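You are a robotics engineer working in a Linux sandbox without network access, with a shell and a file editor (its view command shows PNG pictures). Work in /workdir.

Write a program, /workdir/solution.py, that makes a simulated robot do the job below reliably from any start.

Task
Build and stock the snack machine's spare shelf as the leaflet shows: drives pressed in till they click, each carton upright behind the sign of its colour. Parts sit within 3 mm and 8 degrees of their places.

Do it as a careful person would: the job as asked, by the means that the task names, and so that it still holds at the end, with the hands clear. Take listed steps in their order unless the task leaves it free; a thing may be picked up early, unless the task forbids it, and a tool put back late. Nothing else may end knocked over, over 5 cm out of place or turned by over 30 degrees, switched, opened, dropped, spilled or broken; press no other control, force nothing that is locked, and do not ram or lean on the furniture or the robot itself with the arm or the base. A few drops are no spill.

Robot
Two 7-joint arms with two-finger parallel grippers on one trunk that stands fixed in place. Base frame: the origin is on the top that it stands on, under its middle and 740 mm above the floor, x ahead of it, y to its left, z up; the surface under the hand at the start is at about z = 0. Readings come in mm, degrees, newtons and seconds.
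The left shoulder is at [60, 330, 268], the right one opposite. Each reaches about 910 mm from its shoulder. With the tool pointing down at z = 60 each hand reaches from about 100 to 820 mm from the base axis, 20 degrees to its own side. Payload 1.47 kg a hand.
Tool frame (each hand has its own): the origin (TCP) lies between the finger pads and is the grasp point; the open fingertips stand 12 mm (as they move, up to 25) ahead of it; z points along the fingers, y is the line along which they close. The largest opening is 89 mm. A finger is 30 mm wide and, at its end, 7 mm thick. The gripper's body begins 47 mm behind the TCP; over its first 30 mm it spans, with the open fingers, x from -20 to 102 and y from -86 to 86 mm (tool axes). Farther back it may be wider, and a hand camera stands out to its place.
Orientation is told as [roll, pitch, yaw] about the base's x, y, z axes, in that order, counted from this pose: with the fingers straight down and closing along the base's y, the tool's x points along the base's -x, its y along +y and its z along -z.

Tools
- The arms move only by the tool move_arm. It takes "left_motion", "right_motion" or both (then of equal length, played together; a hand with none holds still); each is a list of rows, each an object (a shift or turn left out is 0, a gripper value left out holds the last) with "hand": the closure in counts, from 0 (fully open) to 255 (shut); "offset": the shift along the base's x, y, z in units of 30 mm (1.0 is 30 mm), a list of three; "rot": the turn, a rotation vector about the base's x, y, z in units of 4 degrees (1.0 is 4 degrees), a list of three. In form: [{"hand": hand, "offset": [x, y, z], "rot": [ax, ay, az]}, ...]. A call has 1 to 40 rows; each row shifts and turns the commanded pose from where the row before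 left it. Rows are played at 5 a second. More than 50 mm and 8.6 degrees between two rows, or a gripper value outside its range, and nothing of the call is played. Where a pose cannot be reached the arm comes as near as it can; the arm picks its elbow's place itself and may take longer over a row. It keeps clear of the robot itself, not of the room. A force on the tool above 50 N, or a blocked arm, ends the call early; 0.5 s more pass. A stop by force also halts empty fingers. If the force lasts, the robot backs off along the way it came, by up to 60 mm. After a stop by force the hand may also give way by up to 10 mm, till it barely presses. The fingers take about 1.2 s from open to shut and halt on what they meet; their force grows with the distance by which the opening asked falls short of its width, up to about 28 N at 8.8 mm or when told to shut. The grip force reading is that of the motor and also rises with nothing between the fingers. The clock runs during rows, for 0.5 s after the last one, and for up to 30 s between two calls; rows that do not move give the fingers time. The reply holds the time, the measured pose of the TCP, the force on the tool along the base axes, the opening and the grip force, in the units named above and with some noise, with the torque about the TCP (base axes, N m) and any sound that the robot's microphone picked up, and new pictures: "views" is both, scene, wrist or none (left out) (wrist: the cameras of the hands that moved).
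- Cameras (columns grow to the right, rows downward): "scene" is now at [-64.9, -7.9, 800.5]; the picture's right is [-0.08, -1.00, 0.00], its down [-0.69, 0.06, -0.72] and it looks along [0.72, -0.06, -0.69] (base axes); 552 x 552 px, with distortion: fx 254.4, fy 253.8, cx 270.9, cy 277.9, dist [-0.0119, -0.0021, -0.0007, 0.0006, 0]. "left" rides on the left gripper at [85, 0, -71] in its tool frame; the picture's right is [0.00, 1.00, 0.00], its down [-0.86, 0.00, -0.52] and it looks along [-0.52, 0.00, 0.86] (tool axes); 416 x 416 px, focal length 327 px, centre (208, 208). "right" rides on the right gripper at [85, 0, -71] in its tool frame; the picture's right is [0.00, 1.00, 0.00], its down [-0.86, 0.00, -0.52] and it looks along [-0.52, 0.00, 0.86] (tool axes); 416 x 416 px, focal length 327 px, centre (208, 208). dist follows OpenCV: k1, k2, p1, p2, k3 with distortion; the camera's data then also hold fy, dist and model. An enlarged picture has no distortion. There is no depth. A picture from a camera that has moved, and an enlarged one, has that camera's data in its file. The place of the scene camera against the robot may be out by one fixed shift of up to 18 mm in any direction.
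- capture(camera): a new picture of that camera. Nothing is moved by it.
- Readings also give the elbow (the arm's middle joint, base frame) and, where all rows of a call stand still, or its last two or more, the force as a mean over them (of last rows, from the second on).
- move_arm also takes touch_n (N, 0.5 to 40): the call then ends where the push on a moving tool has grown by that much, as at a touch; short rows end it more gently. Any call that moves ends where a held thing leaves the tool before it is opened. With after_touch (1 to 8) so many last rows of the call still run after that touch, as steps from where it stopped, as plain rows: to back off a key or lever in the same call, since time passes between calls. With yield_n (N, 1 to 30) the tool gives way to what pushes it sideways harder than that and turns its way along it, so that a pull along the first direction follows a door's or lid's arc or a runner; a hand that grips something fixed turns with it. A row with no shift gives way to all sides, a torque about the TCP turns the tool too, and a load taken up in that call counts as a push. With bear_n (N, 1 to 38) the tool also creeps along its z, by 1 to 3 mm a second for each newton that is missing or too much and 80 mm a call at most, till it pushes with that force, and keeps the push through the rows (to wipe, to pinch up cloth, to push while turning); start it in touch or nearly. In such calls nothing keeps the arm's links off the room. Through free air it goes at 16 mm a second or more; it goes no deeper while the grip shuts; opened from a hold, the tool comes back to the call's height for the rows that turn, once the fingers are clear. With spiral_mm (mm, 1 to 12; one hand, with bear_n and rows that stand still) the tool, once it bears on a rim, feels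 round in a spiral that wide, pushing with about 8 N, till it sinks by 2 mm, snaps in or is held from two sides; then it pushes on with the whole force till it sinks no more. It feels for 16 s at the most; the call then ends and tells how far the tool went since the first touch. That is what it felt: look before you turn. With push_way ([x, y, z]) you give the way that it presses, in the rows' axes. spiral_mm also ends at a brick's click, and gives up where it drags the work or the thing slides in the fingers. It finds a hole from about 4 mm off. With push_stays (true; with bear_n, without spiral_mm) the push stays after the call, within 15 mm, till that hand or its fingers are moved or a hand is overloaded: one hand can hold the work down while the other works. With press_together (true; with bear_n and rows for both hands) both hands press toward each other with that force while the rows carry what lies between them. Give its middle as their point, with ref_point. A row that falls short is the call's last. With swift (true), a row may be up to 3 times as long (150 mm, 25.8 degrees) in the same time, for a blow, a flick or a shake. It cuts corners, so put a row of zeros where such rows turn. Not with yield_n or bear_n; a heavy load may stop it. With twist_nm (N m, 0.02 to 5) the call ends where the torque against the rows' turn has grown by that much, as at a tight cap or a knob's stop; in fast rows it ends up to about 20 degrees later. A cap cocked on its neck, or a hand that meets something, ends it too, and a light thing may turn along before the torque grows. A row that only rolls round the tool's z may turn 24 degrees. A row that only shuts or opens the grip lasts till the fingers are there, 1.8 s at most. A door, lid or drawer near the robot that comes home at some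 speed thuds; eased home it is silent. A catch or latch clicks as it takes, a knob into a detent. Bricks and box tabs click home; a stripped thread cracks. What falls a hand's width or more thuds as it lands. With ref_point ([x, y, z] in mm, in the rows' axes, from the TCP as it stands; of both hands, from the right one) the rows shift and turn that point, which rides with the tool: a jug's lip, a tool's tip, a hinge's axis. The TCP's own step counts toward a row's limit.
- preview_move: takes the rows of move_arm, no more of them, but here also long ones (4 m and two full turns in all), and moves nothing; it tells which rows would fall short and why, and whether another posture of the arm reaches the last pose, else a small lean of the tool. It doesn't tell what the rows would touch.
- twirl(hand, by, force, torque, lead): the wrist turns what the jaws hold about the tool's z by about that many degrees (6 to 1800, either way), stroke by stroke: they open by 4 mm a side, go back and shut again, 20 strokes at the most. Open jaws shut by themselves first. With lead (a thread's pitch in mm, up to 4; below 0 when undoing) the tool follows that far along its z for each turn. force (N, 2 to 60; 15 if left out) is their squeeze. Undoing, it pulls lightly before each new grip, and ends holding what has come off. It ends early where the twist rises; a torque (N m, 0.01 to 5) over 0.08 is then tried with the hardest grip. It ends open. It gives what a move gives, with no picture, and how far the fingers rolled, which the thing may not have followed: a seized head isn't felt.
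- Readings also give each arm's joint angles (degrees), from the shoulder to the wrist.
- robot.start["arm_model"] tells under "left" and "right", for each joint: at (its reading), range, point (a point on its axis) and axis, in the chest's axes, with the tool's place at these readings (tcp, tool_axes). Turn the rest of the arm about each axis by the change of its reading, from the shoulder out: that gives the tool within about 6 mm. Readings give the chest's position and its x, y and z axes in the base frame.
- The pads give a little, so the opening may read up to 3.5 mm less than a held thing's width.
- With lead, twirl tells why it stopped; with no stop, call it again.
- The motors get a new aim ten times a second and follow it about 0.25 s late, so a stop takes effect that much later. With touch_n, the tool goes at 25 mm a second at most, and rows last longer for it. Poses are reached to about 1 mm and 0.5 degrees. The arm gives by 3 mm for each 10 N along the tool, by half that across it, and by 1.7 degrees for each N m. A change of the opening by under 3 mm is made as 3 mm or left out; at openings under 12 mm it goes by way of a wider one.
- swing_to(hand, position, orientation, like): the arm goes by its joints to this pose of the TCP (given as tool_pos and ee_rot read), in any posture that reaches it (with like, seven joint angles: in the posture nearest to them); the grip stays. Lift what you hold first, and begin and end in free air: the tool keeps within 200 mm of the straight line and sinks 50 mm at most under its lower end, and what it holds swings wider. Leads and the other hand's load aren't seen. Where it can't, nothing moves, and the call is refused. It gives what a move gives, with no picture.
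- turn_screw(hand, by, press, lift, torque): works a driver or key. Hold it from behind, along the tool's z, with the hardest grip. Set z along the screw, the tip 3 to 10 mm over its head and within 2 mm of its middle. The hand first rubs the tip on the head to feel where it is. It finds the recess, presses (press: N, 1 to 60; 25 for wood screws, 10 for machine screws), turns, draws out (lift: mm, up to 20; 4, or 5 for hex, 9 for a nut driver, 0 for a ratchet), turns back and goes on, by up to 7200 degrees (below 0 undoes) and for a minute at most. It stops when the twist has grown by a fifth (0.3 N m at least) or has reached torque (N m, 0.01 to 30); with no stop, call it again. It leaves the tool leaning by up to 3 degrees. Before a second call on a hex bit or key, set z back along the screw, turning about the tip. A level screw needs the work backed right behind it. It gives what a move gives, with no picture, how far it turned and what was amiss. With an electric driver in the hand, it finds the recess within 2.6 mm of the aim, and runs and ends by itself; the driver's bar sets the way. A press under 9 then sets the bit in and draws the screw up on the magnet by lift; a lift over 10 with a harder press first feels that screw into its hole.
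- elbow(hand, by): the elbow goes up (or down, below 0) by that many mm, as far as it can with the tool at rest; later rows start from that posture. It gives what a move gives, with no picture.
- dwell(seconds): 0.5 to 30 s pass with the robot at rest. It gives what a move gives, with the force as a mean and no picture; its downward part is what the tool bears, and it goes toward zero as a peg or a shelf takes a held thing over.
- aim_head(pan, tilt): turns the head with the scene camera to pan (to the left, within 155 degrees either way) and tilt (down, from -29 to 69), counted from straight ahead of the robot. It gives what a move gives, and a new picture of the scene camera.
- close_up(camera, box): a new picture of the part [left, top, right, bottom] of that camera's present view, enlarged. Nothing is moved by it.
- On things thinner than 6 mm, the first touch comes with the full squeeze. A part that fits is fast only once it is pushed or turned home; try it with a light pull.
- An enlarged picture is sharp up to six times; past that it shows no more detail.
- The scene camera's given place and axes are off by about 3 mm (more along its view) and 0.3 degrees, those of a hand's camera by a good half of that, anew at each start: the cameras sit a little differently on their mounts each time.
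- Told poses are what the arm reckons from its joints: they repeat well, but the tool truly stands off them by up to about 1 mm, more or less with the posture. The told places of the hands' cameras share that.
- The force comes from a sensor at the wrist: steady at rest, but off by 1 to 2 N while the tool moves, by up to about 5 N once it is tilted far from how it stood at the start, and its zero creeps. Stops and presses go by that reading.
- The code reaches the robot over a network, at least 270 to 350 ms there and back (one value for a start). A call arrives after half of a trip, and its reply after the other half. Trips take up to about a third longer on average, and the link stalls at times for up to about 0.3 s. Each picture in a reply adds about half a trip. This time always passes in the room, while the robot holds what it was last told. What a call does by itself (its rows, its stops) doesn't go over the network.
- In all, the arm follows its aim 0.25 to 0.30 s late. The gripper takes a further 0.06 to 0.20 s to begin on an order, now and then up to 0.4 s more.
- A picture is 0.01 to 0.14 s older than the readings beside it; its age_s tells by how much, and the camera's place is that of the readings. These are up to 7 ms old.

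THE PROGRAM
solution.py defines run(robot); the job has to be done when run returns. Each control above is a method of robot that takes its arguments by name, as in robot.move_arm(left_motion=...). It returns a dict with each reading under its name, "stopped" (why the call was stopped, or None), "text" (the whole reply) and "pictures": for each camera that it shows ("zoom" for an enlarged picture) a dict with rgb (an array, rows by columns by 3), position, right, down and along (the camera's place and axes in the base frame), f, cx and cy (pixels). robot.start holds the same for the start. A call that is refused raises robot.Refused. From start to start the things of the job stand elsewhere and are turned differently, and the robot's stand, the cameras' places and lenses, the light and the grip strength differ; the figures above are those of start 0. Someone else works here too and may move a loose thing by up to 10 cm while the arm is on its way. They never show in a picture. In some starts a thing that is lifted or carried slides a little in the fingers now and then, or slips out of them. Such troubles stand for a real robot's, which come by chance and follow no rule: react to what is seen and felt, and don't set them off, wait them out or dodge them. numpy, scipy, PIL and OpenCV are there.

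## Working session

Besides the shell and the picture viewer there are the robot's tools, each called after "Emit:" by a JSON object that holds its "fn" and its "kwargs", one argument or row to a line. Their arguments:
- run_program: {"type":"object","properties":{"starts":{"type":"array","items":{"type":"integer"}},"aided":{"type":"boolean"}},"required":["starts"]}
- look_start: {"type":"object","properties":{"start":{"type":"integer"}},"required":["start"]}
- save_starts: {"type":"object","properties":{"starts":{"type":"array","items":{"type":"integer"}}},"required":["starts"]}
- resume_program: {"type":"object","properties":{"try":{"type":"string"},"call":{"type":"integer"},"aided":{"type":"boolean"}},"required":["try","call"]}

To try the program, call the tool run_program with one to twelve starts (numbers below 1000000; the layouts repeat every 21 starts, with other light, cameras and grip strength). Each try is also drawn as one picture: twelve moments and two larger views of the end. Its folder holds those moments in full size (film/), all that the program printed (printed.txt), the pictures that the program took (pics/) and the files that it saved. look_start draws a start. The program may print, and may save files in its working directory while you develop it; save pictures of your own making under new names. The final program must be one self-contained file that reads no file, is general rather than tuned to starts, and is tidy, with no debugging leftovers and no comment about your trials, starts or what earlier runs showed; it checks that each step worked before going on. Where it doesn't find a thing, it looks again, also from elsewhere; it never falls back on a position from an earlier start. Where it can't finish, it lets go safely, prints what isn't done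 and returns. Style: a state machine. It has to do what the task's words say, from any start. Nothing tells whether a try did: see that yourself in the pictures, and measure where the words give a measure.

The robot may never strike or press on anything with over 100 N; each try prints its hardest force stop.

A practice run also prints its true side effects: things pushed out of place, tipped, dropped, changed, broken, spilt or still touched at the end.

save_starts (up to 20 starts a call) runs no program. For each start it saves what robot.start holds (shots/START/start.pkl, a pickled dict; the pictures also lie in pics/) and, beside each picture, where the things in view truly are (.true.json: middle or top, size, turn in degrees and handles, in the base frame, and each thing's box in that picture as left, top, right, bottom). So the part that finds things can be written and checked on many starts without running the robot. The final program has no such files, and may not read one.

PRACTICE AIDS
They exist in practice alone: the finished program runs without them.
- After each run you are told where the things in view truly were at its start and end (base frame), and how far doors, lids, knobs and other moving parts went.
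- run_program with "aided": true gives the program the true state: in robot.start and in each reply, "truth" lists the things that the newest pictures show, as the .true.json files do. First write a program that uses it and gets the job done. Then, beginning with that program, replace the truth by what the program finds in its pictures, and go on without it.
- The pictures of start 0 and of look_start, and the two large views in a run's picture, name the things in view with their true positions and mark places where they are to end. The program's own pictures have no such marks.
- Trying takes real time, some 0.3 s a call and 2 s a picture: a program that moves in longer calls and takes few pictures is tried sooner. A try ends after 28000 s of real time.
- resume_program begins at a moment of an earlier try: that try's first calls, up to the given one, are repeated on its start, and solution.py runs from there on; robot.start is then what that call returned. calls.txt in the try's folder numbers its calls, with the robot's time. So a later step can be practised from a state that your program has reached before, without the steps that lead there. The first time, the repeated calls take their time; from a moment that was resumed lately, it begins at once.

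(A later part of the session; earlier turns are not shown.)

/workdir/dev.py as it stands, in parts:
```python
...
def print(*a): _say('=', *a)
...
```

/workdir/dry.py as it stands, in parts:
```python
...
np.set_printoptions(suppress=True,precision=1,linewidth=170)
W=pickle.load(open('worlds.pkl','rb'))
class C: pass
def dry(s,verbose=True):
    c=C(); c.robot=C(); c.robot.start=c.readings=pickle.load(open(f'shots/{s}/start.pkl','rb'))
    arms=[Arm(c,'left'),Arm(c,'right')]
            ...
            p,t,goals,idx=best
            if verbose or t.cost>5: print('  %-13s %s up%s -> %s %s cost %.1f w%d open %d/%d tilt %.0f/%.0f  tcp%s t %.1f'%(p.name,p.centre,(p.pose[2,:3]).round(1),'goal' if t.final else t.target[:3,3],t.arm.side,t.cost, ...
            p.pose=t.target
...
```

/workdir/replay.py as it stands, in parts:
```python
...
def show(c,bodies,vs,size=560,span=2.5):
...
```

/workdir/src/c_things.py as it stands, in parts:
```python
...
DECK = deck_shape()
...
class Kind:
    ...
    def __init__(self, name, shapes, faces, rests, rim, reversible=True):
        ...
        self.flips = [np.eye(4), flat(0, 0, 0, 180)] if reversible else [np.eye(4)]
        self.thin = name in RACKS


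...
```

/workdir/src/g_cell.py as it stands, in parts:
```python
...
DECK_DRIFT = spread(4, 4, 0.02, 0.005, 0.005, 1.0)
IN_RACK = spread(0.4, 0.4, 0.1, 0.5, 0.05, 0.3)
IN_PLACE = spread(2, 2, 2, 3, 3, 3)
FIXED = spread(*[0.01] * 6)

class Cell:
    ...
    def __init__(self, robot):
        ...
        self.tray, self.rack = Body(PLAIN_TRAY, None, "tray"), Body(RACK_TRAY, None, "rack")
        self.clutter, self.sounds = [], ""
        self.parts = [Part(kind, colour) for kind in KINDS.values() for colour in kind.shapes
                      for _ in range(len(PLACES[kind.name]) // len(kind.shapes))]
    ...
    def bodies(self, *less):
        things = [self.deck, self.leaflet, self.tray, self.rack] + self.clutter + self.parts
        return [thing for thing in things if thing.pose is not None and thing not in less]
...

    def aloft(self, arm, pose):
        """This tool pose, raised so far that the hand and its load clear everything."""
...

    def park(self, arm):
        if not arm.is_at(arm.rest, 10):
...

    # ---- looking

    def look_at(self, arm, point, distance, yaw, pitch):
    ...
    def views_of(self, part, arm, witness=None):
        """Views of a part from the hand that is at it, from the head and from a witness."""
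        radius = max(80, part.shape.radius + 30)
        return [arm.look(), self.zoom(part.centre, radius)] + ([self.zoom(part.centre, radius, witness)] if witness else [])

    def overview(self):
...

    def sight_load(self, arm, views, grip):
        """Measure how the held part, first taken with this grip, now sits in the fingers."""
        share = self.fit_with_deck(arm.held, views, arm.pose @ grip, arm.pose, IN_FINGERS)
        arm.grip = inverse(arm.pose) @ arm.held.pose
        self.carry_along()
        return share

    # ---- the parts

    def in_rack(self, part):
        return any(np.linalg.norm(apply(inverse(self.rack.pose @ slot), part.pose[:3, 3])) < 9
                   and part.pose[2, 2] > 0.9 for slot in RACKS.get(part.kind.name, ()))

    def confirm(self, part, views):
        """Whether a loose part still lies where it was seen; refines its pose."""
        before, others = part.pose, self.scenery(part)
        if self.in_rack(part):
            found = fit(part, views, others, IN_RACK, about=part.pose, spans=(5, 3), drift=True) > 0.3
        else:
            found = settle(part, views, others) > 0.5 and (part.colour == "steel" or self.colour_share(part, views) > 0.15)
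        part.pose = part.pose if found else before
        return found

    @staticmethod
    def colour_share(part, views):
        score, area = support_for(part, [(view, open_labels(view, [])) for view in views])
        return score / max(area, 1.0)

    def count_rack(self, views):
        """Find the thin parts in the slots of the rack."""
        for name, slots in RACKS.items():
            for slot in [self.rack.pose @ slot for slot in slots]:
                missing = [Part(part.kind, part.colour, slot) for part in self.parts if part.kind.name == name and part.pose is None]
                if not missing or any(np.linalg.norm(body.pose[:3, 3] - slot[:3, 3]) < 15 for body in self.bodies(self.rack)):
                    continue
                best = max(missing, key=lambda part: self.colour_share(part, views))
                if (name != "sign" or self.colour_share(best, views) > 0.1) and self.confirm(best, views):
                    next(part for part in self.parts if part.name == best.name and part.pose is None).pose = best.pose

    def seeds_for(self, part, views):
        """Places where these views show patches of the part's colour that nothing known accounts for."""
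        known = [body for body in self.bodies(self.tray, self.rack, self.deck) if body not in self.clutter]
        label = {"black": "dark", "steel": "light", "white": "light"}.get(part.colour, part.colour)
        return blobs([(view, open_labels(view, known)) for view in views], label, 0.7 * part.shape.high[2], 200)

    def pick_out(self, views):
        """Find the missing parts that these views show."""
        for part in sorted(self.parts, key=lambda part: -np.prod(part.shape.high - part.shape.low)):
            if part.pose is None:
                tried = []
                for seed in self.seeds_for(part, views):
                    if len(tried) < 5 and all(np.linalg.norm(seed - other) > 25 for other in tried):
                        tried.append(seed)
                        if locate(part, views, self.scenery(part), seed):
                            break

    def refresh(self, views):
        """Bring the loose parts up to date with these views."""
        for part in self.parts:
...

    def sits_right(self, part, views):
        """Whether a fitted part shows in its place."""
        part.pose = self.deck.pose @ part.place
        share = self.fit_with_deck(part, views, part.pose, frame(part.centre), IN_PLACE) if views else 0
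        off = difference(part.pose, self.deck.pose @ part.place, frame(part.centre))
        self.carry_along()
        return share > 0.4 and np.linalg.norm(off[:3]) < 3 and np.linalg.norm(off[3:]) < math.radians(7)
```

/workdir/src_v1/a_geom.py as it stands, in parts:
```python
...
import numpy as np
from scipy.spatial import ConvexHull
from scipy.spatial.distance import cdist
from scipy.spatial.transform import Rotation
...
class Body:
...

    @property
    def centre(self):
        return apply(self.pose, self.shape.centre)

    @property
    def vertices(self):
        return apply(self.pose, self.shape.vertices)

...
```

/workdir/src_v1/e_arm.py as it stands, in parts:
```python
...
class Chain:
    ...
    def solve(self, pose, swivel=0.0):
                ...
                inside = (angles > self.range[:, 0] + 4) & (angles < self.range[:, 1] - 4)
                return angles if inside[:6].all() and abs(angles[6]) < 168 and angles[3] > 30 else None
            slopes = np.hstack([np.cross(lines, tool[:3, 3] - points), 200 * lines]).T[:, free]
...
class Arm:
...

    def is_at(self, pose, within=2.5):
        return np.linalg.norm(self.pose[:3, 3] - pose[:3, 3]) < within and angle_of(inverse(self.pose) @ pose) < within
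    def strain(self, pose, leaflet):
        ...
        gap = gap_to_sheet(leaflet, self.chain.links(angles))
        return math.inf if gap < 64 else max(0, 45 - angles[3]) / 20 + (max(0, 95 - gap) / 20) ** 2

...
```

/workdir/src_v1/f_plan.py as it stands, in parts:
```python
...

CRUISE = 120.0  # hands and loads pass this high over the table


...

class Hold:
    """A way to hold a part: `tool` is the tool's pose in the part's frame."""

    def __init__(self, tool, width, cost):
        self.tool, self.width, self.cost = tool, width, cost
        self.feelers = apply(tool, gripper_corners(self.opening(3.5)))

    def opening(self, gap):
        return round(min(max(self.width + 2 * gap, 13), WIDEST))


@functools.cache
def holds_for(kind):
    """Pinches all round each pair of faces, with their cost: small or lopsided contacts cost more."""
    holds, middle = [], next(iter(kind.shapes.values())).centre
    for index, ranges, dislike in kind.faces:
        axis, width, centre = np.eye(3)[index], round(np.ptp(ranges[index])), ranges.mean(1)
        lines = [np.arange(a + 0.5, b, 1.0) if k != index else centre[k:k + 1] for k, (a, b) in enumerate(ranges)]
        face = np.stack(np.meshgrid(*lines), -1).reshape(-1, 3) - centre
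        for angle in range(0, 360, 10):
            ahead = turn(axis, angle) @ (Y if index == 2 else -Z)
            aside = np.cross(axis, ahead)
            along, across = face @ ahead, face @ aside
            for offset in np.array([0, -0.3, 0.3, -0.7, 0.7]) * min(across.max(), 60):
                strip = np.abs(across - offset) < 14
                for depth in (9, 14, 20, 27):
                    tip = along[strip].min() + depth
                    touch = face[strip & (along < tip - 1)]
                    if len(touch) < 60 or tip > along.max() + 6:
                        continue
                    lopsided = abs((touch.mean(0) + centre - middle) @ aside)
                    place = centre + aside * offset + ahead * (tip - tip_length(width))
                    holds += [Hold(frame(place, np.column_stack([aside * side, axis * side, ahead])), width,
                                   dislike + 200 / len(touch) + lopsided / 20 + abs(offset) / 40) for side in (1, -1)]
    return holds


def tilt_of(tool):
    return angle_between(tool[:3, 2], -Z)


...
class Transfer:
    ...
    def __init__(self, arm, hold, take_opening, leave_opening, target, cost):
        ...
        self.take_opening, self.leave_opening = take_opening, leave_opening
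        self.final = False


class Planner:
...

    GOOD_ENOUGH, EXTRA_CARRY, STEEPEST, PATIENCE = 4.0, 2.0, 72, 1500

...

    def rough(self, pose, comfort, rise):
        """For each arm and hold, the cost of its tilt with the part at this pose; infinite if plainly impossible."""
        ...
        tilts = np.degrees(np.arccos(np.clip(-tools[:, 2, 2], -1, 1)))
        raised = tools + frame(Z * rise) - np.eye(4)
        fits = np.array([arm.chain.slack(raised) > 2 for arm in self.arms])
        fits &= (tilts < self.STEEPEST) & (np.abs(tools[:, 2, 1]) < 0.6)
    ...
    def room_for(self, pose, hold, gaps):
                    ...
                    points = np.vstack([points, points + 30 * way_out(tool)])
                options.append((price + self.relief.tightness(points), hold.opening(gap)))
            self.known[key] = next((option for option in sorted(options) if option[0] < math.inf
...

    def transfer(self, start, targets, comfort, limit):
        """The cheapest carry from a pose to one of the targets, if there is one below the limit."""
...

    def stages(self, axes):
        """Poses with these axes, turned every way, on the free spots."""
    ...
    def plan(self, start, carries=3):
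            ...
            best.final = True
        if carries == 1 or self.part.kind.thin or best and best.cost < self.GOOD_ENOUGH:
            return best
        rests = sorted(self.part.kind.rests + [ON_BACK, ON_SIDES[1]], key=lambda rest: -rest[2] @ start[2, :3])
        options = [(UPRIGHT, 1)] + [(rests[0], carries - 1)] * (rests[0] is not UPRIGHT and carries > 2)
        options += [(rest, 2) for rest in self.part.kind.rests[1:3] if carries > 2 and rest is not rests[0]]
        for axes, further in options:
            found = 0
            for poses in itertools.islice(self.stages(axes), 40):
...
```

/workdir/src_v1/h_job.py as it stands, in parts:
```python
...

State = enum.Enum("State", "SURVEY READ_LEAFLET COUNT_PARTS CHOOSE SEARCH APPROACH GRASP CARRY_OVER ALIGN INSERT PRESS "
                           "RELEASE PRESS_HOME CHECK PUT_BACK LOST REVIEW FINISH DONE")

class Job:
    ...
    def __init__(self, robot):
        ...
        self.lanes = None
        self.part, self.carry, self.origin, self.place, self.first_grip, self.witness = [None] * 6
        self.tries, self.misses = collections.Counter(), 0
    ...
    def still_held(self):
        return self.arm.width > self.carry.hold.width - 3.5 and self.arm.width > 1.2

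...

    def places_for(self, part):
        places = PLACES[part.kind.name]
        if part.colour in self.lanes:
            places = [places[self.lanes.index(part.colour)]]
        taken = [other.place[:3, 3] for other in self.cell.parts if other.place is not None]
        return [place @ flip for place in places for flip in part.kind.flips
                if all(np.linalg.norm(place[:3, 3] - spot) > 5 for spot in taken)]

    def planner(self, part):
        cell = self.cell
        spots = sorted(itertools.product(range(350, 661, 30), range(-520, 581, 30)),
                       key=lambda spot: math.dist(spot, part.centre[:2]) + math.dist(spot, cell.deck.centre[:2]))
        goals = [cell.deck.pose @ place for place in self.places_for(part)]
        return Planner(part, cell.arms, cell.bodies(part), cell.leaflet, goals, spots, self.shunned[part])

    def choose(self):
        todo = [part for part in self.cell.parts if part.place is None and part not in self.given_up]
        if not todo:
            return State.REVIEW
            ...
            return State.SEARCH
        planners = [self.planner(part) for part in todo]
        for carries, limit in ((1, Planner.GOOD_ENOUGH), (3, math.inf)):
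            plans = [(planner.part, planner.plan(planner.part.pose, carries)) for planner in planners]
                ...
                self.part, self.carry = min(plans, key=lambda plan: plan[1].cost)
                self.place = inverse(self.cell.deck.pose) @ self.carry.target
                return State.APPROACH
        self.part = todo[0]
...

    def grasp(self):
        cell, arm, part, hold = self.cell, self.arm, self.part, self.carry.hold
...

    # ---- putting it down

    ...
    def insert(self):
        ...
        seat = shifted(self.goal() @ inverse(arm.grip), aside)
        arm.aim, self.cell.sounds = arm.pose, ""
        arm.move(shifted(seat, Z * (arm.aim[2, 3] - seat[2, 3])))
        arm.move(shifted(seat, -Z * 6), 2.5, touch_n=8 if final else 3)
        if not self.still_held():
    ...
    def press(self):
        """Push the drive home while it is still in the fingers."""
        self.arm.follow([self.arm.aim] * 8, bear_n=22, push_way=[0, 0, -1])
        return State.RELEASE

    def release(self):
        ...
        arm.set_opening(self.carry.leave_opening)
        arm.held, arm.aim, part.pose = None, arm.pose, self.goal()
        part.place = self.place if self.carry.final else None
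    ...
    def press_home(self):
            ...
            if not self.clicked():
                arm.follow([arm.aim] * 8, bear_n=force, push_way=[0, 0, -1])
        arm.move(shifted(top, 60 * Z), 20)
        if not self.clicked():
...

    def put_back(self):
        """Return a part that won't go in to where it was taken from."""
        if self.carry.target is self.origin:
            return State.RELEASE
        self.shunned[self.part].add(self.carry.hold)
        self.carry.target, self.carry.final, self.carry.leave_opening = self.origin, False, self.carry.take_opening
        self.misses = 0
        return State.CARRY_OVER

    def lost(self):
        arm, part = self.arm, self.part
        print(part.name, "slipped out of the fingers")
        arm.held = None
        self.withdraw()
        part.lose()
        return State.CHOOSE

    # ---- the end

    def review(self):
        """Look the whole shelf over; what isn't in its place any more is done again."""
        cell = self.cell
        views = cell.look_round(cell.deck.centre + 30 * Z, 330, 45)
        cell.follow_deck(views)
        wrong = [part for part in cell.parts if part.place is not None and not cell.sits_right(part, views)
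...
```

```bash
cd /workdir && cat > ed.py <<'E'
def sub(f,a,b,n=1):
    s=open('/workdir/'+('src/' if f[1]=='_' else '')+f).read(); assert s.count(a)>=1,(f,a); open('/workdir/'+('src/' if f[1]=='_' else '')+f,'w').write(s.replace(a,b) if n==0 else s.replace(a,b,n))
def between(f,a,b,new):
    """replace from the start of a up to (not including) b"""
    p='/workdir/'+('src/' if f[1]=='_' else '')+f; s=open(p).read(); i=s.index(a); j=s.index(b,i+1) if b else len(s); open(p,'w').write(s[:i]+new+s[j:])
E
python - <<'E'
from ed import *
# ---- arm
sub('e_arm.py','angles[3] > 30 else None','angles[3] > 36 else None')
sub('e_arm.py','max(0, 45 - angles[3]) / 20','max(0, 55 - angles[3]) / 15')
between('e_arm.py','    @property\n    def bulk','    def is_at','''    @property
    def bulk(self):
        """Points of the hand and of what it holds, in the tool's frame."""
        load = [apply(self.grip, self.held.shape.skin)] if self.held else []
        return np.vstack([self.fingers.shape.vertices, HAND.skin[::8]] + load)

''')
# ---- planner
between('f_plan.py','class Hold:','def tilt_of','''class Hold:
    """A way to hold a part: `tool` is the tool's pose in the part's frame.

    A hold that `skims` takes a lying plate by its edges, with the fingertips down on what it lies on.
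    """

    def __init__(self, tool, width, cost, skims=False):
        self.tool, self.width, self.cost, self.skims = tool, width, cost, skims
        self.feelers = apply(tool, gripper_corners(self.opening(3.5)))

    def opening(self, gap):
        return round(min(max(self.width + 2 * gap, 13), WIDEST))


def both_ways(tips, aside, axis, ahead, width, cost, skims=False):
    """The two holds, half a turn of the wrist apart, whose fingertips end at this point."""
    return [Hold(frame(tips - ahead * tip_length(width), np.column_stack([aside * side, axis * side, ahead])),
                 width, cost, skims) for side in (1, -1)]


def face_holds(kind):
    """Pinches all round each pair of faces, with their cost: small, shallow or lopsided contacts cost more."""
    for index, ranges, dislike in kind.faces:
        axis, width, centre = np.eye(3)[index], round(np.ptp(ranges[index])), ranges.mean(1)
        lines = [np.arange(a + 0.5, b, 1.0) if k != index else centre[k:k + 1] for k, (a, b) in enumerate(ranges)]
        face = np.stack(np.meshgrid(*lines), -1).reshape(-1, 3) - centre
        for angle in range(0, 360, 10):
            ahead = turn(axis, angle) @ (Y if index == 2 else -Z)
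            aside = np.cross(axis, ahead)
            along, across = face @ ahead, face @ aside
            for offset in np.array([0, -0.3, 0.3, -0.7, 0.7]) * min(across.max(), 60):
                strip = np.abs(across - offset) < 14
                for depth in (9, 14.5, 21, 28):
                    tip = along[strip].min() + depth
                    touch = face[strip & (along < tip - 1)]
                    if len(touch) >= 60 and tip <= along.max() + 6:
                        lopsided = abs((touch.mean(0) + centre - kind.shape.centre) @ aside)
                        cost = dislike + 200 / len(touch) + (28 - depth) / 14 + lopsided / 30 + abs(offset) / 60
                        yield from both_ways(centre + aside * offset + ahead * tip, aside, axis, ahead, width, cost)


def edge_holds(kind):
    """Pinches of a plate across its edges, square to it or askew for one that lies at a slope."""
    size = kind.shape.high - kind.shape.low
    for index, normal, slope in itertools.product((0, 2), (Y, -Y), (0, -15, 15, -30, 30)):
        if size[index] < 70:
            aside = np.cross(np.eye(3)[index], normal)
            axis, ahead = turn(aside, slope) @ np.eye(3)[index], turn(aside, slope) @ normal
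            tips = kind.shape.centre + ahead * (((kind.shape.vertices - kind.shape.centre) @ ahead).max() - 1.8)
            reach = min(size[2 - index] / 2 - 8, 70)
            for offset in np.linspace(-reach, reach, 2 * int(reach / 12) + 3):
                yield from both_ways(tips + aside * offset, aside, axis, ahead, round(size @ np.abs(axis)),
                                     1 + abs(offset) / 50 + abs(slope) / 10, skims=True)


@functools.cache
def holds_for(kind):
    return list(face_holds(kind)) + (list(edge_holds(kind)) if kind.thin else [])


@functools.cache
def go_together(giver, taker):
    """Whether two grippers keep clear of each other while one takes a part from the other."""
    between = inverse(taker.tool) @ giver.tool
    points = apply(between, gripper_points(giver.width, giver.opening(6)))
    return angle_between(between[:3, 2], Z) > 55 and all(
        shape.gap(points + away, 15) > least for away in (0, 20 * Z, 45 * Z, -20 * between[:3, 2], -45 * between[:3, 2])
        for shape, least in ((finger_shape(taker.opening(8)), 6), (finger_shape(taker.width), 6), (HAND, 12)))


''')
sub('f_plan.py','''        self.final = False
''','''        self.final = False
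        self.relay = None  # the other arm's carry, if the target is where that one takes the part over
''')
between('f_plan.py','    def transfer(self','    def stages','''    def taking(self, start, hold):
        gaps = ((14, 0), (8, 0.2), (4, 0.6)) if self.part.kind.thin and not hold.skims else ((8, 0), (4, 0.6))
        return self.room_for(start, hold, gaps)

    def leaving(self, target, hold):
        return self.room_for(target, hold, ((6, 0), (3.5, 0.2)))

    def transfer(self, start, targets, comfort, limit):
        """The cheapest carry from a pose to one of the targets, if there is one below the limit."""
        best, taking = None, self.costs + self.rough(start, 35)
        if taking.min() >= limit or not targets:
            return None
        bounds = np.array([taking + self.rough(target, comfort) for target in targets])
        order = np.argsort(bounds, axis=None)[:self.PATIENCE]
        for which, side, index in zip(*np.unravel_index(order, bounds.shape)):
            arm, hold, target, cost = self.arms[side], self.holds[index], targets[which], bounds[which, side, index]
            if cost >= limit:
                break
            cost += self.taking(start, hold)[0] + (0.0 if arm.sign * (start[1, 3] - target[1, 3]) > 0 else 0.5)
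            cost += self.leaving(target, hold)[0] if cost < limit else 0
            for pose in (start, target):
                cost += self.reach_cost(arm, pose, hold) if cost < limit else 0
            if cost < limit:
                best = Transfer(arm, hold, self.taking(start, hold)[1], self.leaving(target, hold)[1], target, cost)
                limit = cost - 0.1
        return best

    def ends(self, arm, poses, comfort, room, count):
        """The cheapest holds of one arm on the part at any of these poses, as (cost, hold, pose)."""
        bounds = np.array([self.costs + self.rough(pose, comfort)[self.arms.index(arm)] for pose in poses])
        found = []
        for which, index in zip(*np.unravel_index(np.argsort(bounds, axis=None)[:self.PATIENCE], bounds.shape)):
            hold, pose, cost = self.holds[index], poses[which], bounds[which, index]
            if cost == math.inf or len(found) == count:
                break
            cost += room(pose, hold)[0]
            cost += self.reach_cost(arm, pose, hold) if cost < math.inf else 0
            found += [(cost, hold, pose)] if cost < math.inf else []
        return found

    def meeting(self, holds):
        """The cost and the part's pose for the left and the right hand to have these two holds on it at once."""
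        left, right = (hold.tool[:3, 2] for hold in holds)
        down, across = unit(left + right), unit(right - left)
        axes = np.array([np.cross(across, -down), across, -down])
        options = []
        for y, yaw in itertools.product((0, -90, 90), (0, -30, 30)):
            pose = frame((510, y, 0), turn(Z, yaw) @ axes)
            points = np.vstack([apply(pose @ hold.tool, gripper_corners(hold.width)) for hold in holds]
                               + [apply(pose, self.part.shape.vertices)])
            pose = shifted(pose, Z * (CRUISE - points[:, 2].min()))
            options.append((sum(arm.strain(shifted(pose @ hold.tool, -back * pose[:3, :3] @ hold.tool[:3, 2]), self.leaflet)
                                for arm, hold in zip(self.arms, holds) for back in (0, STAND_OFF)), pose))
            if options[-1][0] < 0.5:
                break
        return min(options, key=lambda option: option[0])

    def relay(self, start, limit):
        """The cheapest way for one arm to take the part and hand it to the other, which puts it in its place."""
        pairs = []
        for giver, taker in (self.arms, self.arms[::-1]):
            takes = self.ends(giver, [start], 35, self.taking, 24)
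            leaves = self.ends(taker, self.goals, 15, self.leaving, 60) if takes and self.goals else []
            pairs += [(a[0] + b[0] + self.EXTRA_CARRY, giver, a[1], taker, b[1], b[2]) for a in takes for b in leaves]
        best = None
        for cost, giver, first, taker, second, goal in sorted(pairs, key=lambda pair: pair[0]):
            if cost < limit and go_together(first, second):
                strain, pose = self.meeting((first, second)[::giver.sign])
                if cost + strain < limit:
                    limit = cost + strain - 0.1
                    best = Transfer(giver, first, self.taking(start, first)[1], first.opening(6), pose, cost + strain)
                    best.relay = Transfer(taker, second, second.opening(8), self.leaving(goal, second)[1], goal, 0)
                    best.relay.final = True
        return best

''')
sub('f_plan.py','def rough(self, pose, comfort, rise):','def rough(self, pose, comfort):')
sub('f_plan.py','frame(Z * rise) - np.eye(4)','frame(Z * CRUISE) - np.eye(4)')
sub('f_plan.py','slack(raised) > 2 ','slack(raised) > 10 ')
sub('f_plan.py','''        if carries == 1 or self.part.kind.thin or best and best.cost < self.GOOD_ENOUGH:
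            return best
''','''        if self.part.kind.thin and not (best and best.cost < self.GOOD_ENOUGH):
            best = self.relay(start, best.cost if best else 20) or best
        if carries == 1 or best and best.cost < (12 if self.part.kind.thin else self.GOOD_ENOUGH):
            return best
''')
sub('f_plan.py','''        for axes, further in options:
''','''        if self.part.kind.thin:
            options = [(max((ON_FRONT, ON_BACK), key=lambda rest: rest[2] @ start[2, :3]), 1)]
        for axes, further in options:
''')
sub('f_plan.py','''CRUISE = 120.0  # hands and loads pass this high over the table
''','''CRUISE = 120.0  # empty hands pass this high over the table
HEADROOM = 22.0  # loads pass this high over what is under them
STAND_OFF = 90.0  # a hand comes to and leaves a hand-over along its fingers, by this much
''')
sub('c_things.py','''        self.thin = name in RACKS
''','''        self.shape, self.thin = next(iter(shapes.values())), name in RACKS
''')
# ---- cell
sub('g_cell.py','''IN_RACK = spread(0.4, 0.4, 0.1, 0.5, 0.05, 0.3)
IN_PLACE = spread(2, 2, 2, 3, 3, 3)
''','''IN_PLACE = spread(1, 1, 0.4, 2, 1, 1.5)
''')
sub('g_cell.py','''        self.clutter, self.sounds = [], ""
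''','''        self.sounds, self.emptied = "", []
''')
sub('g_cell.py',' + self.clutter + self.parts',' + self.parts')
between('g_cell.py','    def aloft(','    def park','''    def relief_for(self, arm):
        """What a load has to pass over, if all of that is known."""
        if arm.held and all(part.pose is not None for part in self.parts):
            return Relief(self.bodies(arm.held, self.leaflet))
        return None

    def aloft(self, arm, pose, relief=None):
        """This tool pose, raised so far that the hand and its load clear everything."""
        points = apply(pose, arm.bulk)
        rise = max(0.0, HEADROOM - relief.room(points, 30) if relief else CRUISE - points[:, 2].min())
        if self.leaflet.pose is not None:
            while gap_to_sheet(self.leaflet, points + Z * rise) < 30:
                rise += 15
        return shifted(pose, Z * rise)

    def travel(self, arm, goal, opening=None, stay_up=False):
        """Go up, across and down to a pose, with the other arm out of the way. Gives the last reply."""
        for other in self.arms:
            if other is not arm and goal is not arm.rest and not other.held:
                self.park(other)
        relief = self.relief_for(arm)
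        goal = self.aloft(arm, goal, relief) if stay_up else goal
        way = [arm.aim] + straight(arm.aim, goal, 40, arm.spin_to(goal))
        heights = np.array([self.aloft(arm, pose, relief)[2, 3] for pose in way])
        heights = maximum_filter1d(heights, 3, mode="nearest") if relief else heights
        heights = np.minimum(np.maximum.accumulate(heights), np.maximum.accumulate(heights[::-1])[::-1])
        corners = [arm.aim] + [shifted(pose, Z * (z - pose[2, 3])) for pose, z in zip(way, heights)] + [goal]
        poses = [pose for a, b in zip(corners, corners[1:]) if np.abs(a - b).max() > 1e-3 for pose in straight(a, b, 48)]
        reply = arm.follow(poses or [goal], opening)
        return reply if reply["stopped"] or arm.is_at(goal) else arm.move(goal)

''')
sub('a_geom.py','from scipy.spatial import ConvexHull\n','from scipy.ndimage import maximum_filter1d\nfrom scipy.spatial import ConvexHull\n')
sub('g_cell.py','''        radius = max(80, part.shape.radius + 30)
        return [arm.look(), self.zoom(part.centre, radius)] + ([self.zoom(part.centre, radius, witness)] if witness else [])
''','''        views = [arm.look(), self.zoom(part.centre, 160)]
        return views + ([self.zoom(part.centre, max(110, part.shape.radius + 30), witness)] if witness else [])
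''')
between('g_cell.py','    def sight_load','    @staticmethod','''    def sight_load(self, arm, views, grip):
        """Measure how the held part, first taken with this grip, now sits in the fingers; it may have slid down."""
        fits, deck = [], self.deck.pose
        for slid in (0, 7, 14, 21):
            self.deck.pose, expected = deck, shifted(arm.pose @ grip, -slid * way_out(arm.pose))
            share = self.fit_with_deck(arm.held, views, expected, arm.pose, IN_FINGERS, (10, 6, 4, 2.5))
            fits.append((share - slid / 150, arm.held.pose, self.deck.pose))
            if share > 0.75:
                break
        share, arm.held.pose, self.deck.pose = max(fits, key=lambda found: found[0])
        arm.grip = inverse(arm.pose) @ arm.held.pose
        self.carry_along()
        return share

    # ---- the parts

    def slot_of(self, part):
        """The slot of the rack in which a part stands, or None."""
        slots = [self.rack.pose @ slot for slot in RACKS.get(part.kind.name, ())]
        return next((slot for slot in slots if np.linalg.norm(slot[:3, 3] - part.pose[:3, 3]) < 9 and part.pose[2, 2] > 0.9), None)

    def stands_in(self, part, slot, views):
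        """Whether a part stands or leans in this slot; sets its pose."""
        for lean, play, least in ((0, 0.5, 0.68), (14, 4, 0.82), (-14, 4, 0.82)):
            part.pose = slot @ frame(5 * Z, turn(X, lean)) @ frame(-5 * Z)
            if fit(part, views, self.scenery(part), spread(0.6, 0.6, 0.1, play, 0.05, 0.5), part.pose, (5, 3, 2), True) > least:
                return True
        return False

    def confirm(self, part, views):
        """Whether a loose part still lies where it was seen; refines its pose."""
        before, slot = part.pose, self.slot_of(part)
        if slot is not None:
            found = self.stands_in(part, slot, views) or part.colour in LANE_COLOURS and self.tinted(part, slot, views)
        else:
            found = settle(part, views, self.scenery(part)) > 0.5 and (part.colour == "steel" or self.colour_share(part, views) > 0.15)
        part.pose = part.pose if found else before
        return found

    def tinted(self, part, pose, views):
        """Whether the part's colour shows at this pose, which it is then given."""
        part.pose = pose
        return self.colour_share(part, views) > 0.3

''')
between('g_cell.py','    def count_rack','    def refresh','''    def count_rack(self, views):
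        """Find the thin parts in the slots of the rack."""
        for name, slots in RACKS.items():
            for slot in [self.rack.pose @ slot for slot in slots]:
                missing = [Part(part.kind, part.colour, slot) for part in self.parts if part.kind.name == name and part.pose is None]
                taken = [body.pose for body in self.bodies(self.rack)] + self.emptied
                if not missing or any(np.linalg.norm(pose[:3, 3] - slot[:3, 3]) < 15 for pose in taken):
                    continue
                best = max(missing, key=lambda part: self.colour_share(part, views))
                if (name != "sign" or self.colour_share(best, views) > 0.1) and self.confirm(best, views):
                    next(part for part in self.parts if part.name == best.name and part.pose is None).pose = best.pose

    def seeds_for(self, part, views):
        """Places where these views show patches of the part's colour that nothing known accounts for."""
        known = self.bodies(self.tray, self.rack, self.deck)
        label = {"black": "dark", "steel": "light", "white": "light"}.get(part.colour, part.colour)
        seeds = []
        for seed in blobs([(view, open_labels(view, known)) for view in views], label, 0.7 * part.shape.high[2], 200):
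            seeds += [seed] if all(np.linalg.norm(seed - other) > 25 for other in seeds) else []
        return seeds

    def pick_out(self, views):
        """Find the missing parts that these views show."""
        for part in sorted(self.parts, key=lambda part: -np.prod(part.shape.high - part.shape.low)):
            if part.pose is None:
                seeds, others = self.seeds_for(part, views)[:5], self.scenery()
                finds = [(locate(part, views, others, seed), part.pose) for seed in seeds]
                part.pose = max(finds, key=lambda find: find[0])[1] if finds else None

''')
between('g_cell.py','    def sits_right',None,'''    def sits_right(self, part, views):
        """Whether a fitted part shows in its place."""
        share = self.fit_with_deck(part, views, part.pose, frame(part.centre), IN_PLACE, (5, 3, 2.5)) if views else 0
        off = difference(part.pose, self.deck.pose @ part.place, frame(part.centre))
        self.carry_along()
        return share > 0.55 and np.linalg.norm(off[:3]) < 3.5 and np.linalg.norm(off[3:]) < math.radians(8)
''')
# ---- job
sub('h_job.py','GRASP CARRY_OVER ALIGN INSERT PRESS "\n                           "RELEASE','GRASP HAND_OVER CARRY_OVER "\n                           "ALIGN INSERT PRESS RELEASE')
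between('h_job.py','    def places_for','    def choose','''    def places_for(self, part):
        """The places that the part may go to and on which nothing else lies, in the base frame."""
        cell, places = self.cell, PLACES[part.kind.name]
        if part.colour in self.lanes:
            places = [places[self.lanes.index(part.colour)]]
        taken = [other.place[:3, 3] for other in cell.parts if other.place is not None]
        loose = Relief([other for other in cell.parts if other.place is None and other.pose is not None and other is not part])
        return [cell.deck.pose @ place @ flip for place in places for flip in part.kind.flips
                if all(np.linalg.norm(place[:3, 3] - spot) > 5 for spot in taken)
                and not loose.under(apply(cell.deck.pose @ place, part.shape.skin), 3).any()]

    def planner(self, part):
        cell = self.cell
        spots = sorted(itertools.product(range(350, 651, 30), range(-520, 581, 30)),
                       key=lambda spot: math.dist(spot, part.centre[:2]) + math.dist(spot, cell.deck.centre[:2]))
        return Planner(part, cell.arms, cell.bodies(part), cell.leaflet, self.places_for(part), spots, self.shunned[part])

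''')
sub('h_job.py','''        planners = [self.planner(part) for part in todo]
''','''        todo = [part for part in todo if level_at([self.cell.deck], *part.centre[:2])] or todo
        planners = [self.planner(part) for part in todo]
''')
sub('h_job.py','''                self.place = inverse(self.cell.deck.pose) @ self.carry.target
''','''                self.place = inverse(self.cell.deck.pose) @ (self.carry.relay or self.carry).target
''')
between('h_job.py','    def grasp(self)','    # ---- putting it down','''    def pinch(self, arm, hold):
        """Shut the fingers on the part; if they have it, it is this arm's load from now on."""
        arm.set_opening(0)
        if not max(1.2, hold.width - 3.5) < arm.width < hold.width + (6 if hold.skims else 3):
            return False
        off = difference(inverse(arm.pose) @ self.part.pose, inverse(hold.tool), np.eye(4))
        arm.held, arm.grip = self.part, nudged(np.eye(4), off * (1, 0, 1, 0, 1, 0)) @ inverse(hold.tool)
        self.first_grip, self.gripped, self.misses = arm.grip, arm.width, 0
        return True

    def grasp(self):
        cell, arm, part, hold = self.cell, self.arm, self.part, self.carry.hold
        self.tries[part] += 1
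        tool, slot = part.pose @ hold.tool, cell.slot_of(part)
        near = shifted(tool, 35 * way_out(tool))
        arm.move(shifted(near, Z * max(0, arm.aim[2, 3] - near[2, 3])))
        way = straight(arm.aim, near, 5) + straight(near, tool, 5)
        touched = arm.follow(way + (straight(tool, tool @ frame(9 * Z), 1.5) if hold.skims else []), touch_n=4)["stopped"]
        if hold.skims:
            there = apply(inverse(tool), arm.pose[:3, 3])[2] > -1.5
        else:
            there = not touched and arm.is_at(tool, 3)
        if there:
            cell.emptied += [] if slot is None else [slot]
            if self.pinch(arm, hold):
                self.origin = arm.pose
                arm.move(shifted(arm.aim, 15 * Z), 5)
                return State.LOST if not self.still_held() else State.HAND_OVER if self.carry.relay else State.CARRY_OVER
            arm.set_opening(self.carry.take_opening)
        if not there or hold.skims:
            self.shunned[part].add(hold)
        self.withdraw()
        part.lose()
        return State.CHOOSE

    def hand_over(self):
        """Hold the part out, and let the other hand take it by its faces."""
        cell, giver, relay = self.cell, self.arm, self.carry.relay
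        taker, back = relay.arm, frame(-STAND_OFF * Z)
        cell.travel(giver, self.carry.target @ inverse(giver.grip))
        if self.still_held():
            cell.travel(taker, self.part.pose @ relay.hold.tool @ back, relay.take_opening)
        if not self.still_held():
            return State.LOST
        tool = self.part.pose @ relay.hold.tool
        taker.move(tool, 5, touch_n=3)
        if taker.is_at(tool, 4) and self.pinch(taker, relay.hold):
            giver.held = None
            giver.set_opening(self.carry.leave_opening)
            giver.move(giver.aim @ back, 15)
            self.carry, self.origin = relay, cell.free_spot(taker, relay.target)
            return State.CARRY_OVER
        self.shunned[self.part].add(relay.hold)
        taker.set_opening(relay.take_opening)
        taker.move(tool @ back, 15)
        return State.PUT_BACK if self.still_held() else State.LOST

    def carry_over(self):
        """Bring the part over its goal."""
        cell, arm = self.cell, self.arm
        if self.still_held():
            cell.travel(arm, self.goal() @ inverse(arm.grip), stay_up=True)
        self.witness = cell.post_witness(arm, self.goal()) if self.part.kind.thin and self.still_held() else None
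        return State.ALIGN if self.still_held() else State.LOST

''')
sub('h_job.py','return self.arm.width > self.carry.hold.width - 3.5 and self.arm.width > 1.2','return self.arm.width > max(1.2, self.gripped - 3)')
sub('h_job.py','self.first_grip, self.witness = [None] * 6','self.first_grip, self.gripped, self.witness = [None] * 7')
sub('h_job.py','''        arm.aim, self.cell.sounds = arm.pose, ""
''','''        arm.aim, self.cell.sounds = arm.pose, ""
''')
sub('h_job.py','shifted(seat, -Z * 6), 2.5','shifted(seat, -Z * 14), 2.5')
sub('h_job.py','''        self.arm.follow([self.arm.aim] * 8, bear_n=22, push_way=[0, 0, -1])
''','''        self.arm.move(shifted(self.arm.aim, -32 * Z), 1.6, touch_n=21)
''')
sub('h_job.py','''                arm.follow([arm.aim] * 8, bear_n=force, push_way=[0, 0, -1])
''','''                arm.move(shifted(arm.aim, -40 * Z), 1.6, touch_n=force)
''')
sub('h_job.py','arm.held, arm.aim, part.pose = None, arm.pose, self.goal()','arm.held, part.pose = None, self.goal()')
between('h_job.py','    def put_back','    # ---- the end','''    def put_back(self):
        """Return a part that won't go in, or that hangs loosely in the fingers, to where it was taken from."""
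        cell, arm, part = self.cell, self.arm, self.part
        self.shunned[part].add(self.carry.hold)
        cell.travel(arm, shifted(self.origin, 40 * Z))
        arm.move(shifted(self.origin, -3 * Z), 3, touch_n=3)
        arm.set_opening(self.carry.take_opening)
        cell.emptied = [slot for slot in cell.emptied if np.linalg.norm(slot[:2, 3] - part.centre[:2]) > 20]
        return self.let_be()

    def lost(self):
        if self.arm.width > 1.2:
            return State.PUT_BACK
        print(self.part.name, "slipped out of the fingers")
        return self.let_be()

    def let_be(self):
        """Leave a part that has to be looked for anew."""
        self.arm.held = None
        self.withdraw()
        self.part.lose()
        return State.CHOOSE

''')
sub('g_cell.py','''    # ---- looking
''','''    def free_spot(self, arm, pose):
        """The tool's pose for setting its load down, turned as at this pose, where nothing else stands."""
        relief, tool = Relief(self.bodies(arm.held)), pose @ inverse(arm.grip)
        options = []
        for x, y in itertools.product(range(380, 621, 40), arm.sign * np.arange(0, 521, 40)):
            points = apply(tool, arm.bulk) + (x - pose[0, 3], y - pose[1, 3], 0)
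            over = shifted(tool, (x - pose[0, 3], y - pose[1, 3], -relief.room(points, 25)))
            options.append((over[2, 3] + abs(y) / 50 + 10 * arm.strain(shifted(over, CRUISE * Z), self.leaflet), over))
        return min(options, key=lambda option: option[0])[1]

    # ---- looking
''')
E
grep -n "def dry" -A3 dry.py >/dev/null; timeout 550 python dry.py v 7 3 2>&1 | cut -c1-150
```

```text
start 7 deck [523.9  31.2] -81 leaflet [319.  10.]
  drive         [590.4 250.1  27.5] up[ 0. -0.  1.] -> goal left cost 0.9 w30 open 46/42 tilt 0/0  tcp[ 0.   0.  37.4] t 0.9
  drive         [590.4 420.   27.5] up[-0. -0.  1.] -> goal left cost 0.9 w30 open 46/42 tilt 0/0  tcp[ 0.   0.  37.4] t 0.4
  drive         [604.4 329.9  23. ] up[-0.  1.  0.] -> [590. 260.   8.] left cost 7.5 w44 open 60/56 tilt 40/50  tcp[ 0.  18.7 32.7] t 1.5
  drive         [590.  260.   27.5] up[0. 0. 1.] -> goal left cost 0.9 w30 open 46/42 tilt 0/0  tcp[ 0.   0.  37.4] t 0.2
  pusher        [464.2 253.3  39.1] up[0. 0. 1.] -> goal left cost 1.4 w5 open 21/17 tilt 0/0  tcp[-19.2 -17.6  58.5] t 0.6
  pusher        [466.9 335.1  39.1] up[0. 0. 1.] -> goal left cost 1.2 w5 open 21/17 tilt 0/0  tcp[ 19.2 -17.6  58.5] t 0.2
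  pusher        [496.5 431.   36.7] up[-0.  0.  1.] -> goal left cost 1.2 w5 open 21/17 tilt 2/0  tcp[-19.2 -17.6  58.5] t 0.2
  divider       [ 419.2 -184.2   32. ] up[-0.  0.  1.] -> goal right cost 0.3 w3 open 31/15 tilt 0/0  tcp[ 0.   0.  44.1] t 0.4
  divider       [ 419.2 -244.2   32. ] up[-0.  0.  1.] -> goal right cost 0.3 w3 open 31/15 tilt 0/0  tcp[ 0.   0.  44.1] t 0.2
  divider       [ 419.2 -304.2   32. ] up[-0.  0.  1.] -> goal right cost 0.3 w3 open 31/15 tilt 0/0  tcp[ 0.   0.  44.1] t 0.2
  divider       [ 419.2 -364.2   32. ] up[-0.  0.  1.] -> goal right cost 0.4 w3 open 31/15 tilt 0/0  tcp[ 0.   0.  44.1] t 0.2
  guard         [ 539.2 -274.1   25. ] up[0. 0. 1.] -> goal right cost 1.7 w4 open 32/13 tilt 0/0  tcp[ 0.   0.  43.7] t 0.4
  blue sign     [ 599.2 -189.1   22. ] up[0. 0. 1.] -> goal right cost 4.0 w3 open 31/15 tilt 0/0  tcp[ 0.   0.  37.6] t 0.9
  green sign    [ 599.2 -274.1   22. ] up[0. 0. 1.] -> goal right cost 4.0 w3 open 31/15 tilt 0/0  tcp[ 0.   0.  37.6] t 0.9
  red sign      [ 599.2 -359.1   22. ] up[0. 0. 1.] -> goal right cost 4.0 w3 open 31/15 tilt 0/0  tcp[ 0.   0.  37.6] t 0.9
  red carton    [395.  250.1  55.5] up[0. 0. 1.] -> goal left cost 0.3 w30 open 46/42 tilt 0/0  tcp[ 0.   0.  91.4] t 0.4
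  green carton  [395.1 334.7  55.5] up[0. 0. 1.] -> goal left cost 0.3 w30 open 46/42 tilt 0/0  tcp[ 0.   0.  91.4] t 0.2
  blue carton   [404.5 426.3  55.5] up[-0.  0.  1.] -> goal left cost 0.3 w30 open 46/42 tilt 0/0  tcp[ 0.   0.  91.4] t 0.2
start 3 deck [486.3 -51.6] -171 leaflet [269.6  35.3]
  drive         [590.1 149.4  27.5] up[-0. -0.  1.] -> goal left cost 1.7 w44 open 60/56 tilt 0/0  tcp[ 0.   0.  36.2] t 1.1
  drive         [590.2 319.2  27.5] up[-0. -0.  1.] -> goal left cost 2.4 w44 open 60/56 tilt 10/10  tcp[ 0.  -3.7 38.2] t 1.9
  drive         [590.1 234.2  27.5] up[ 0. -0.  1.] -> goal left cost 3.5 w44 open 60/56 tilt 10/10  tcp[ 0.  -3.7 38.2] t 3.4
  pusher        [666.9 175.1  33.5] up[-0.2 -0.1  1. ] -> goal left cost 1.5 w5 open 21/17 tilt 4/10  tcp[ -6.5 -17.6  67.8] t 0.3
  pusher        [504.4 234.1  39.1] up[ 0. -0.  1.] -> goal left cost 1.3 w5 open 21/17 tilt 0/0  tcp[ 19.2 -17.6  58.5] t 0.2
  pusher        [521.5 334.5  39.1] up[ 0. -0.  1.] -> goal left cost 1.6 w5 open 21/17 tilt 0/0  tcp[ 19.2 -17.6  58.5] t 0.3
  divider       [ 419.4 -285.3   32. ] up[0. 0. 1.] -> goal right cost 0.3 w3 open 31/15 tilt 0/0  tcp[ 0.   0.  44.1] t 0.1
  divider       [ 419.2 -345.3   32. ] up[0. 0. 1.] -> goal right cost 0.3 w3 open 31/15 tilt 0/0  tcp[ 0.   0.  44.1] t 0.1
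  divider       [ 419.  -405.3   32. ] up[0. 0. 1.] -> goal right cost 0.3 w3 open 31/15 tilt 0/0  tcp[ 0.   0.  44.1] t 0.1
  divider       [ 418.8 -465.3   32. ] up[0. 0. 1.] -> goal right cost 0.3 w3 open 31/15 tilt 0/0  tcp[ 0.   0.  44.1] t 0.1
  guard         [ 539.1 -375.6   25. ] up[ 0. -0.  1.] -> goal right cost 1.7 w4 open 32/13 tilt 0/0  tcp[ 0.   0.  43.7] t 0.2
  blue sign     [ 599.4 -290.8   22. ] up[ 0. -0.  1.] -> goal right cost 4.0 w3 open 31/15 tilt 0/0  tcp[ 0.   0.  37.6] t 0.6
  green sign    [ 599.1 -375.8   22. ] up[ 0. -0.  1.] -> goal right cost 4.0 w3 open 31/15 tilt 0/0  tcp[ 0.   0.  37.6] t 0.5
  red sign      [ 598.9 -460.8   22. ] up[ 0. -0.  1.] -> goal right cost 4.0 w3 open 31/15 tilt 0/0  tcp[ 0.   0.  37.6] t 0.5
  red carton    [394.7 150.   55.5] up[0. 0. 1.] -> goal left cost 0.3 w30 open 46/42 tilt 0/0  tcp[ 0.   0.  91.4] t 0.1
  green carton  [397.8 218.3  55.5] up[0. 0. 1.] -> goal left cost 0.3 w30 open 46/42 tilt 0/0  tcp[ 0.   0.  91.4] t 0.1
  blue carton   [395.6 318.7  55.5] up[-0.  0.  1.] -> goal left cost 0.5 w30 open 46/42 tilt 0/0  tcp[ 0.   0.  91.4] t 0.1
```

```bash
cd /workdir && python - <<'E'
from ed import *
sub('f_plan.py','price + self.relief.tightness(points)','price + self.relief.tightness(points) * (0.7 + gap / 20)')
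sub('f_plan.py','PATIENCE = 4.0,','PATIENCE = 5.0,')
E
cat > dry2.py <<'E'
from data import *
import time,sys
np.set_printoptions(suppress=True,precision=1,linewidth=170)
W=pickle.load(open('worlds.pkl','rb'))
class C: pass
rng=np.random.default_rng(int(sys.argv[1]))
for s in list(W)[:int(sys.argv[2])]:
    c=C(); c.robot=C(); c.robot.start=c.readings=pickle.load(open(f'shots/{s}/start.pkl','rb'))
    arms=[Arm(c,'left'),Arm(c,'right')]
    dp,tp,lp,pl=W[s]
    deck=Body(DECK,dp,'deck'); trays=[Body(PLAIN_TRAY,tp[0],'tray'),Body(RACK_TRAY,tp[1],'rack')]; lf=Body(LEAFLET,lp,'leaflet')
    for kn in ('divider','guard','sign'):
        built=[Part(KINDS[k],next(iter(KINDS[k].shapes)),dp@q) for k in BUILD_ORDER[:BUILD_ORDER.index(kn)] for q in PLACES[k]]
        loose=[Part(KINDS[k],col,p) for k,col,p in pl if BUILD_ORDER.index(k)>BUILD_ORDER.index(kn)]
        others=[deck,lf]+trays+built+loose; rel=Relief(others)
        p=Part(KINDS[kn],next(iter(KINDS[kn].shapes)))
        x,y=rng.uniform(400,620),rng.uniform(-450,-100)
        p.pose=resting(p.shape,turn(Z,rng.uniform(0,360))@ON_FRONT,x,y,0); p.pose=shifted(p.pose,-Z*rel.room(apply(p.pose,p.shape.skin),1))
        goals=[dp@PLACES[kn][rng.integers(len(PLACES[kn]))]@f for f in p.kind.flips]
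        for _ in range(3):
            t0=time.time()
            spots=sorted(itertools.product(range(350,651,30),range(-520,581,30)),key=lambda q:math.dist(q,p.centre[:2])+math.dist(q,dp[:2,3]))
            t=Planner(p,arms,others,lf,goals,spots).plan(p.pose)
            if not t: print(s,kn,p.centre,'NO PLAN %.0f'%(time.time()-t0)); break
            r=t.relay
            print(s,kn,p.centre,t.arm.side,'cost %.1f'%t.cost,'w',t.hold.width,t.hold.tool[:3,3],'->',t.target[:3,3],(r.hold.tool[:3,3],round(tilt_of(t.target@t.hold.tool))) if r else 'stage','t %.0f'%(time.time()-t0))
            if r or t.final: break
            p.pose=t.target
E
timeout 550 python dry2.py 0 7 2>&1 | cut -c1-170
```

```text
1 divider [ 540.1 -355.6   43.5] right cost 4.4 w 48 [57.  23.5 24. ] -> [510.    0.  125.4] (array([ 0. ,  0. , 44.1]), 45) t 2
1 guard [ 578.9 -130.5   17.9] right cost 5.7 w 34 [-46.7  24.6  17. ] -> [510.    0.  125.7] (array([ 0. ,  0. , 43.7]), 45) t 2
1 sign [ 560.5 -259.7   17.5] right cost 6.9 w 50 [ 0.  23.2 14. ] -> [510.    0.  131.9] (array([ 0. ,  0. , 37.6]), 45) t 1
2 divider [ 400.6 -149.9   47.1] left cost 4.4 w 48 [-57.   23.5  24. ] -> [510.    0.  125.4] (array([ 0. ,  0. , 44.1]), 45) t 1
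2 guard [ 438.6 -147.9   56.5] right cost 5.6 w 34 [46.7 24.6 17. ] -> [510.    0.  125.7] (array([ 0. ,  0. , 43.7]), 45) t 2
2 sign [ 465.9 -302.1   17.5] right cost 5.3 w 50 [ 0.  23.2 14. ] -> [510.    0.  131.9] (array([ 0. ,  0. , 37.6]), 45) t 1
3 divider [ 547.5 -223.5   43.5] right cost 4.4 w 48 [57.  23.5 24. ] -> [510.    0.  125.4] (array([ 0. ,  0. , 44.1]), 45) t 1
3 guard [ 619.4 -106.7   56.5] right cost 5.6 w 34 [-46.7  24.6  17. ] -> [510.    0.  125.7] (array([ 0. ,  0. , 43.7]), 45) t 1
3 sign [ 543.1 -209.     1.5] right cost 10.2 w 28 [17.  25.3 14. ] -> [ 537.  -177.9    1.5] stage t 2
3 sign [ 530.  -190.     1.5] right cost 6.9 w 50 [ 0.  23.2 14. ] -> [510.    0.  131.9] (array([ 0. ,  0. , 37.6]), 45) t 1
4 divider [ 558.7 -266.1   43.5] right cost 4.6 w 48 [-57.   23.5  24. ] -> [510.    0.  125.4] (array([ 0. ,  0. , 44.1]), 45) t 1
4 guard [ 595.7 -123.1   70.7] left cost 7.0 w 34 [70.  24.6 17. ] -> [510.    0.  125.7] (array([ 0. ,  0. , 43.7]), 45) t 2
4 sign [ 525.7 -337.3   17.5] right cost 9.8 w 50 [ 0.  23.2 14. ] -> [510.    0.  132.9] (array([-4.6,  0. , 39.9]), 45) t 1
5 divider [ 486.2 -138.4   70.3] left cost 4.4 w 48 [57.  23.5 24. ] -> [510.    0.  125.4] (array([ 0. ,  0. , 44.1]), 45) t 2
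5 guard [ 418.5 -158.6   56.5] left cost 5.6 w 34 [-46.7  24.6  17. ] -> [510.    0.  125.7] (array([ 0. ,  0. , 43.7]), 45) t 1
5 sign [ 452.7 -143.2   47.1] left cost 8.2 w 50 [ 0.  23.2 20. ] -> [510.    0.  127.6] (array([ 0. ,  0. , 37.6]), 45) t 1
6 divider [ 433.1 -292.4   17.5] right cost 4.4 w 48 [-57.   23.5  24. ] -> [510.    0.  125.4] (array([ 0. ,  0. , 44.1]), 45) t 1
6 guard [ 411.4 -308.4   17.9] right cost 5.6 w 34 [46.7 24.6 17. ] -> [510.    0.  125.7] (array([ 0. ,  0. , 43.7]), 45) t 1
6 sign [ 420.  -246.9   17.5] right cost 6.9 w 50 [ 0.  23.2 14. ] -> [510.    0.  121.1] (array([ 0. ,  0. , 37.6]), 45) t 1
7 divider [ 443.9 -120.3   17.5] left cost 4.4 w 48 [57.  23.5 24. ] -> [510.    0.  125.4] (array([ 0. ,  0. , 44.1]), 45) t 2
7 guard [ 538.4 -125.5   56.5] right cost 5.6 w 34 [-46.7  24.6  17. ] -> [510.    0.  125.7] (array([ 0. ,  0. , 43.7]), 45) t 1
7 sign [ 610.  -275.    17.5] right cost 6.9 w 50 [ 0.  23.2 14. ] -> [510.    0.  131.9] (array([ 0. ,  0. , 37.6]), 45) t 1
```

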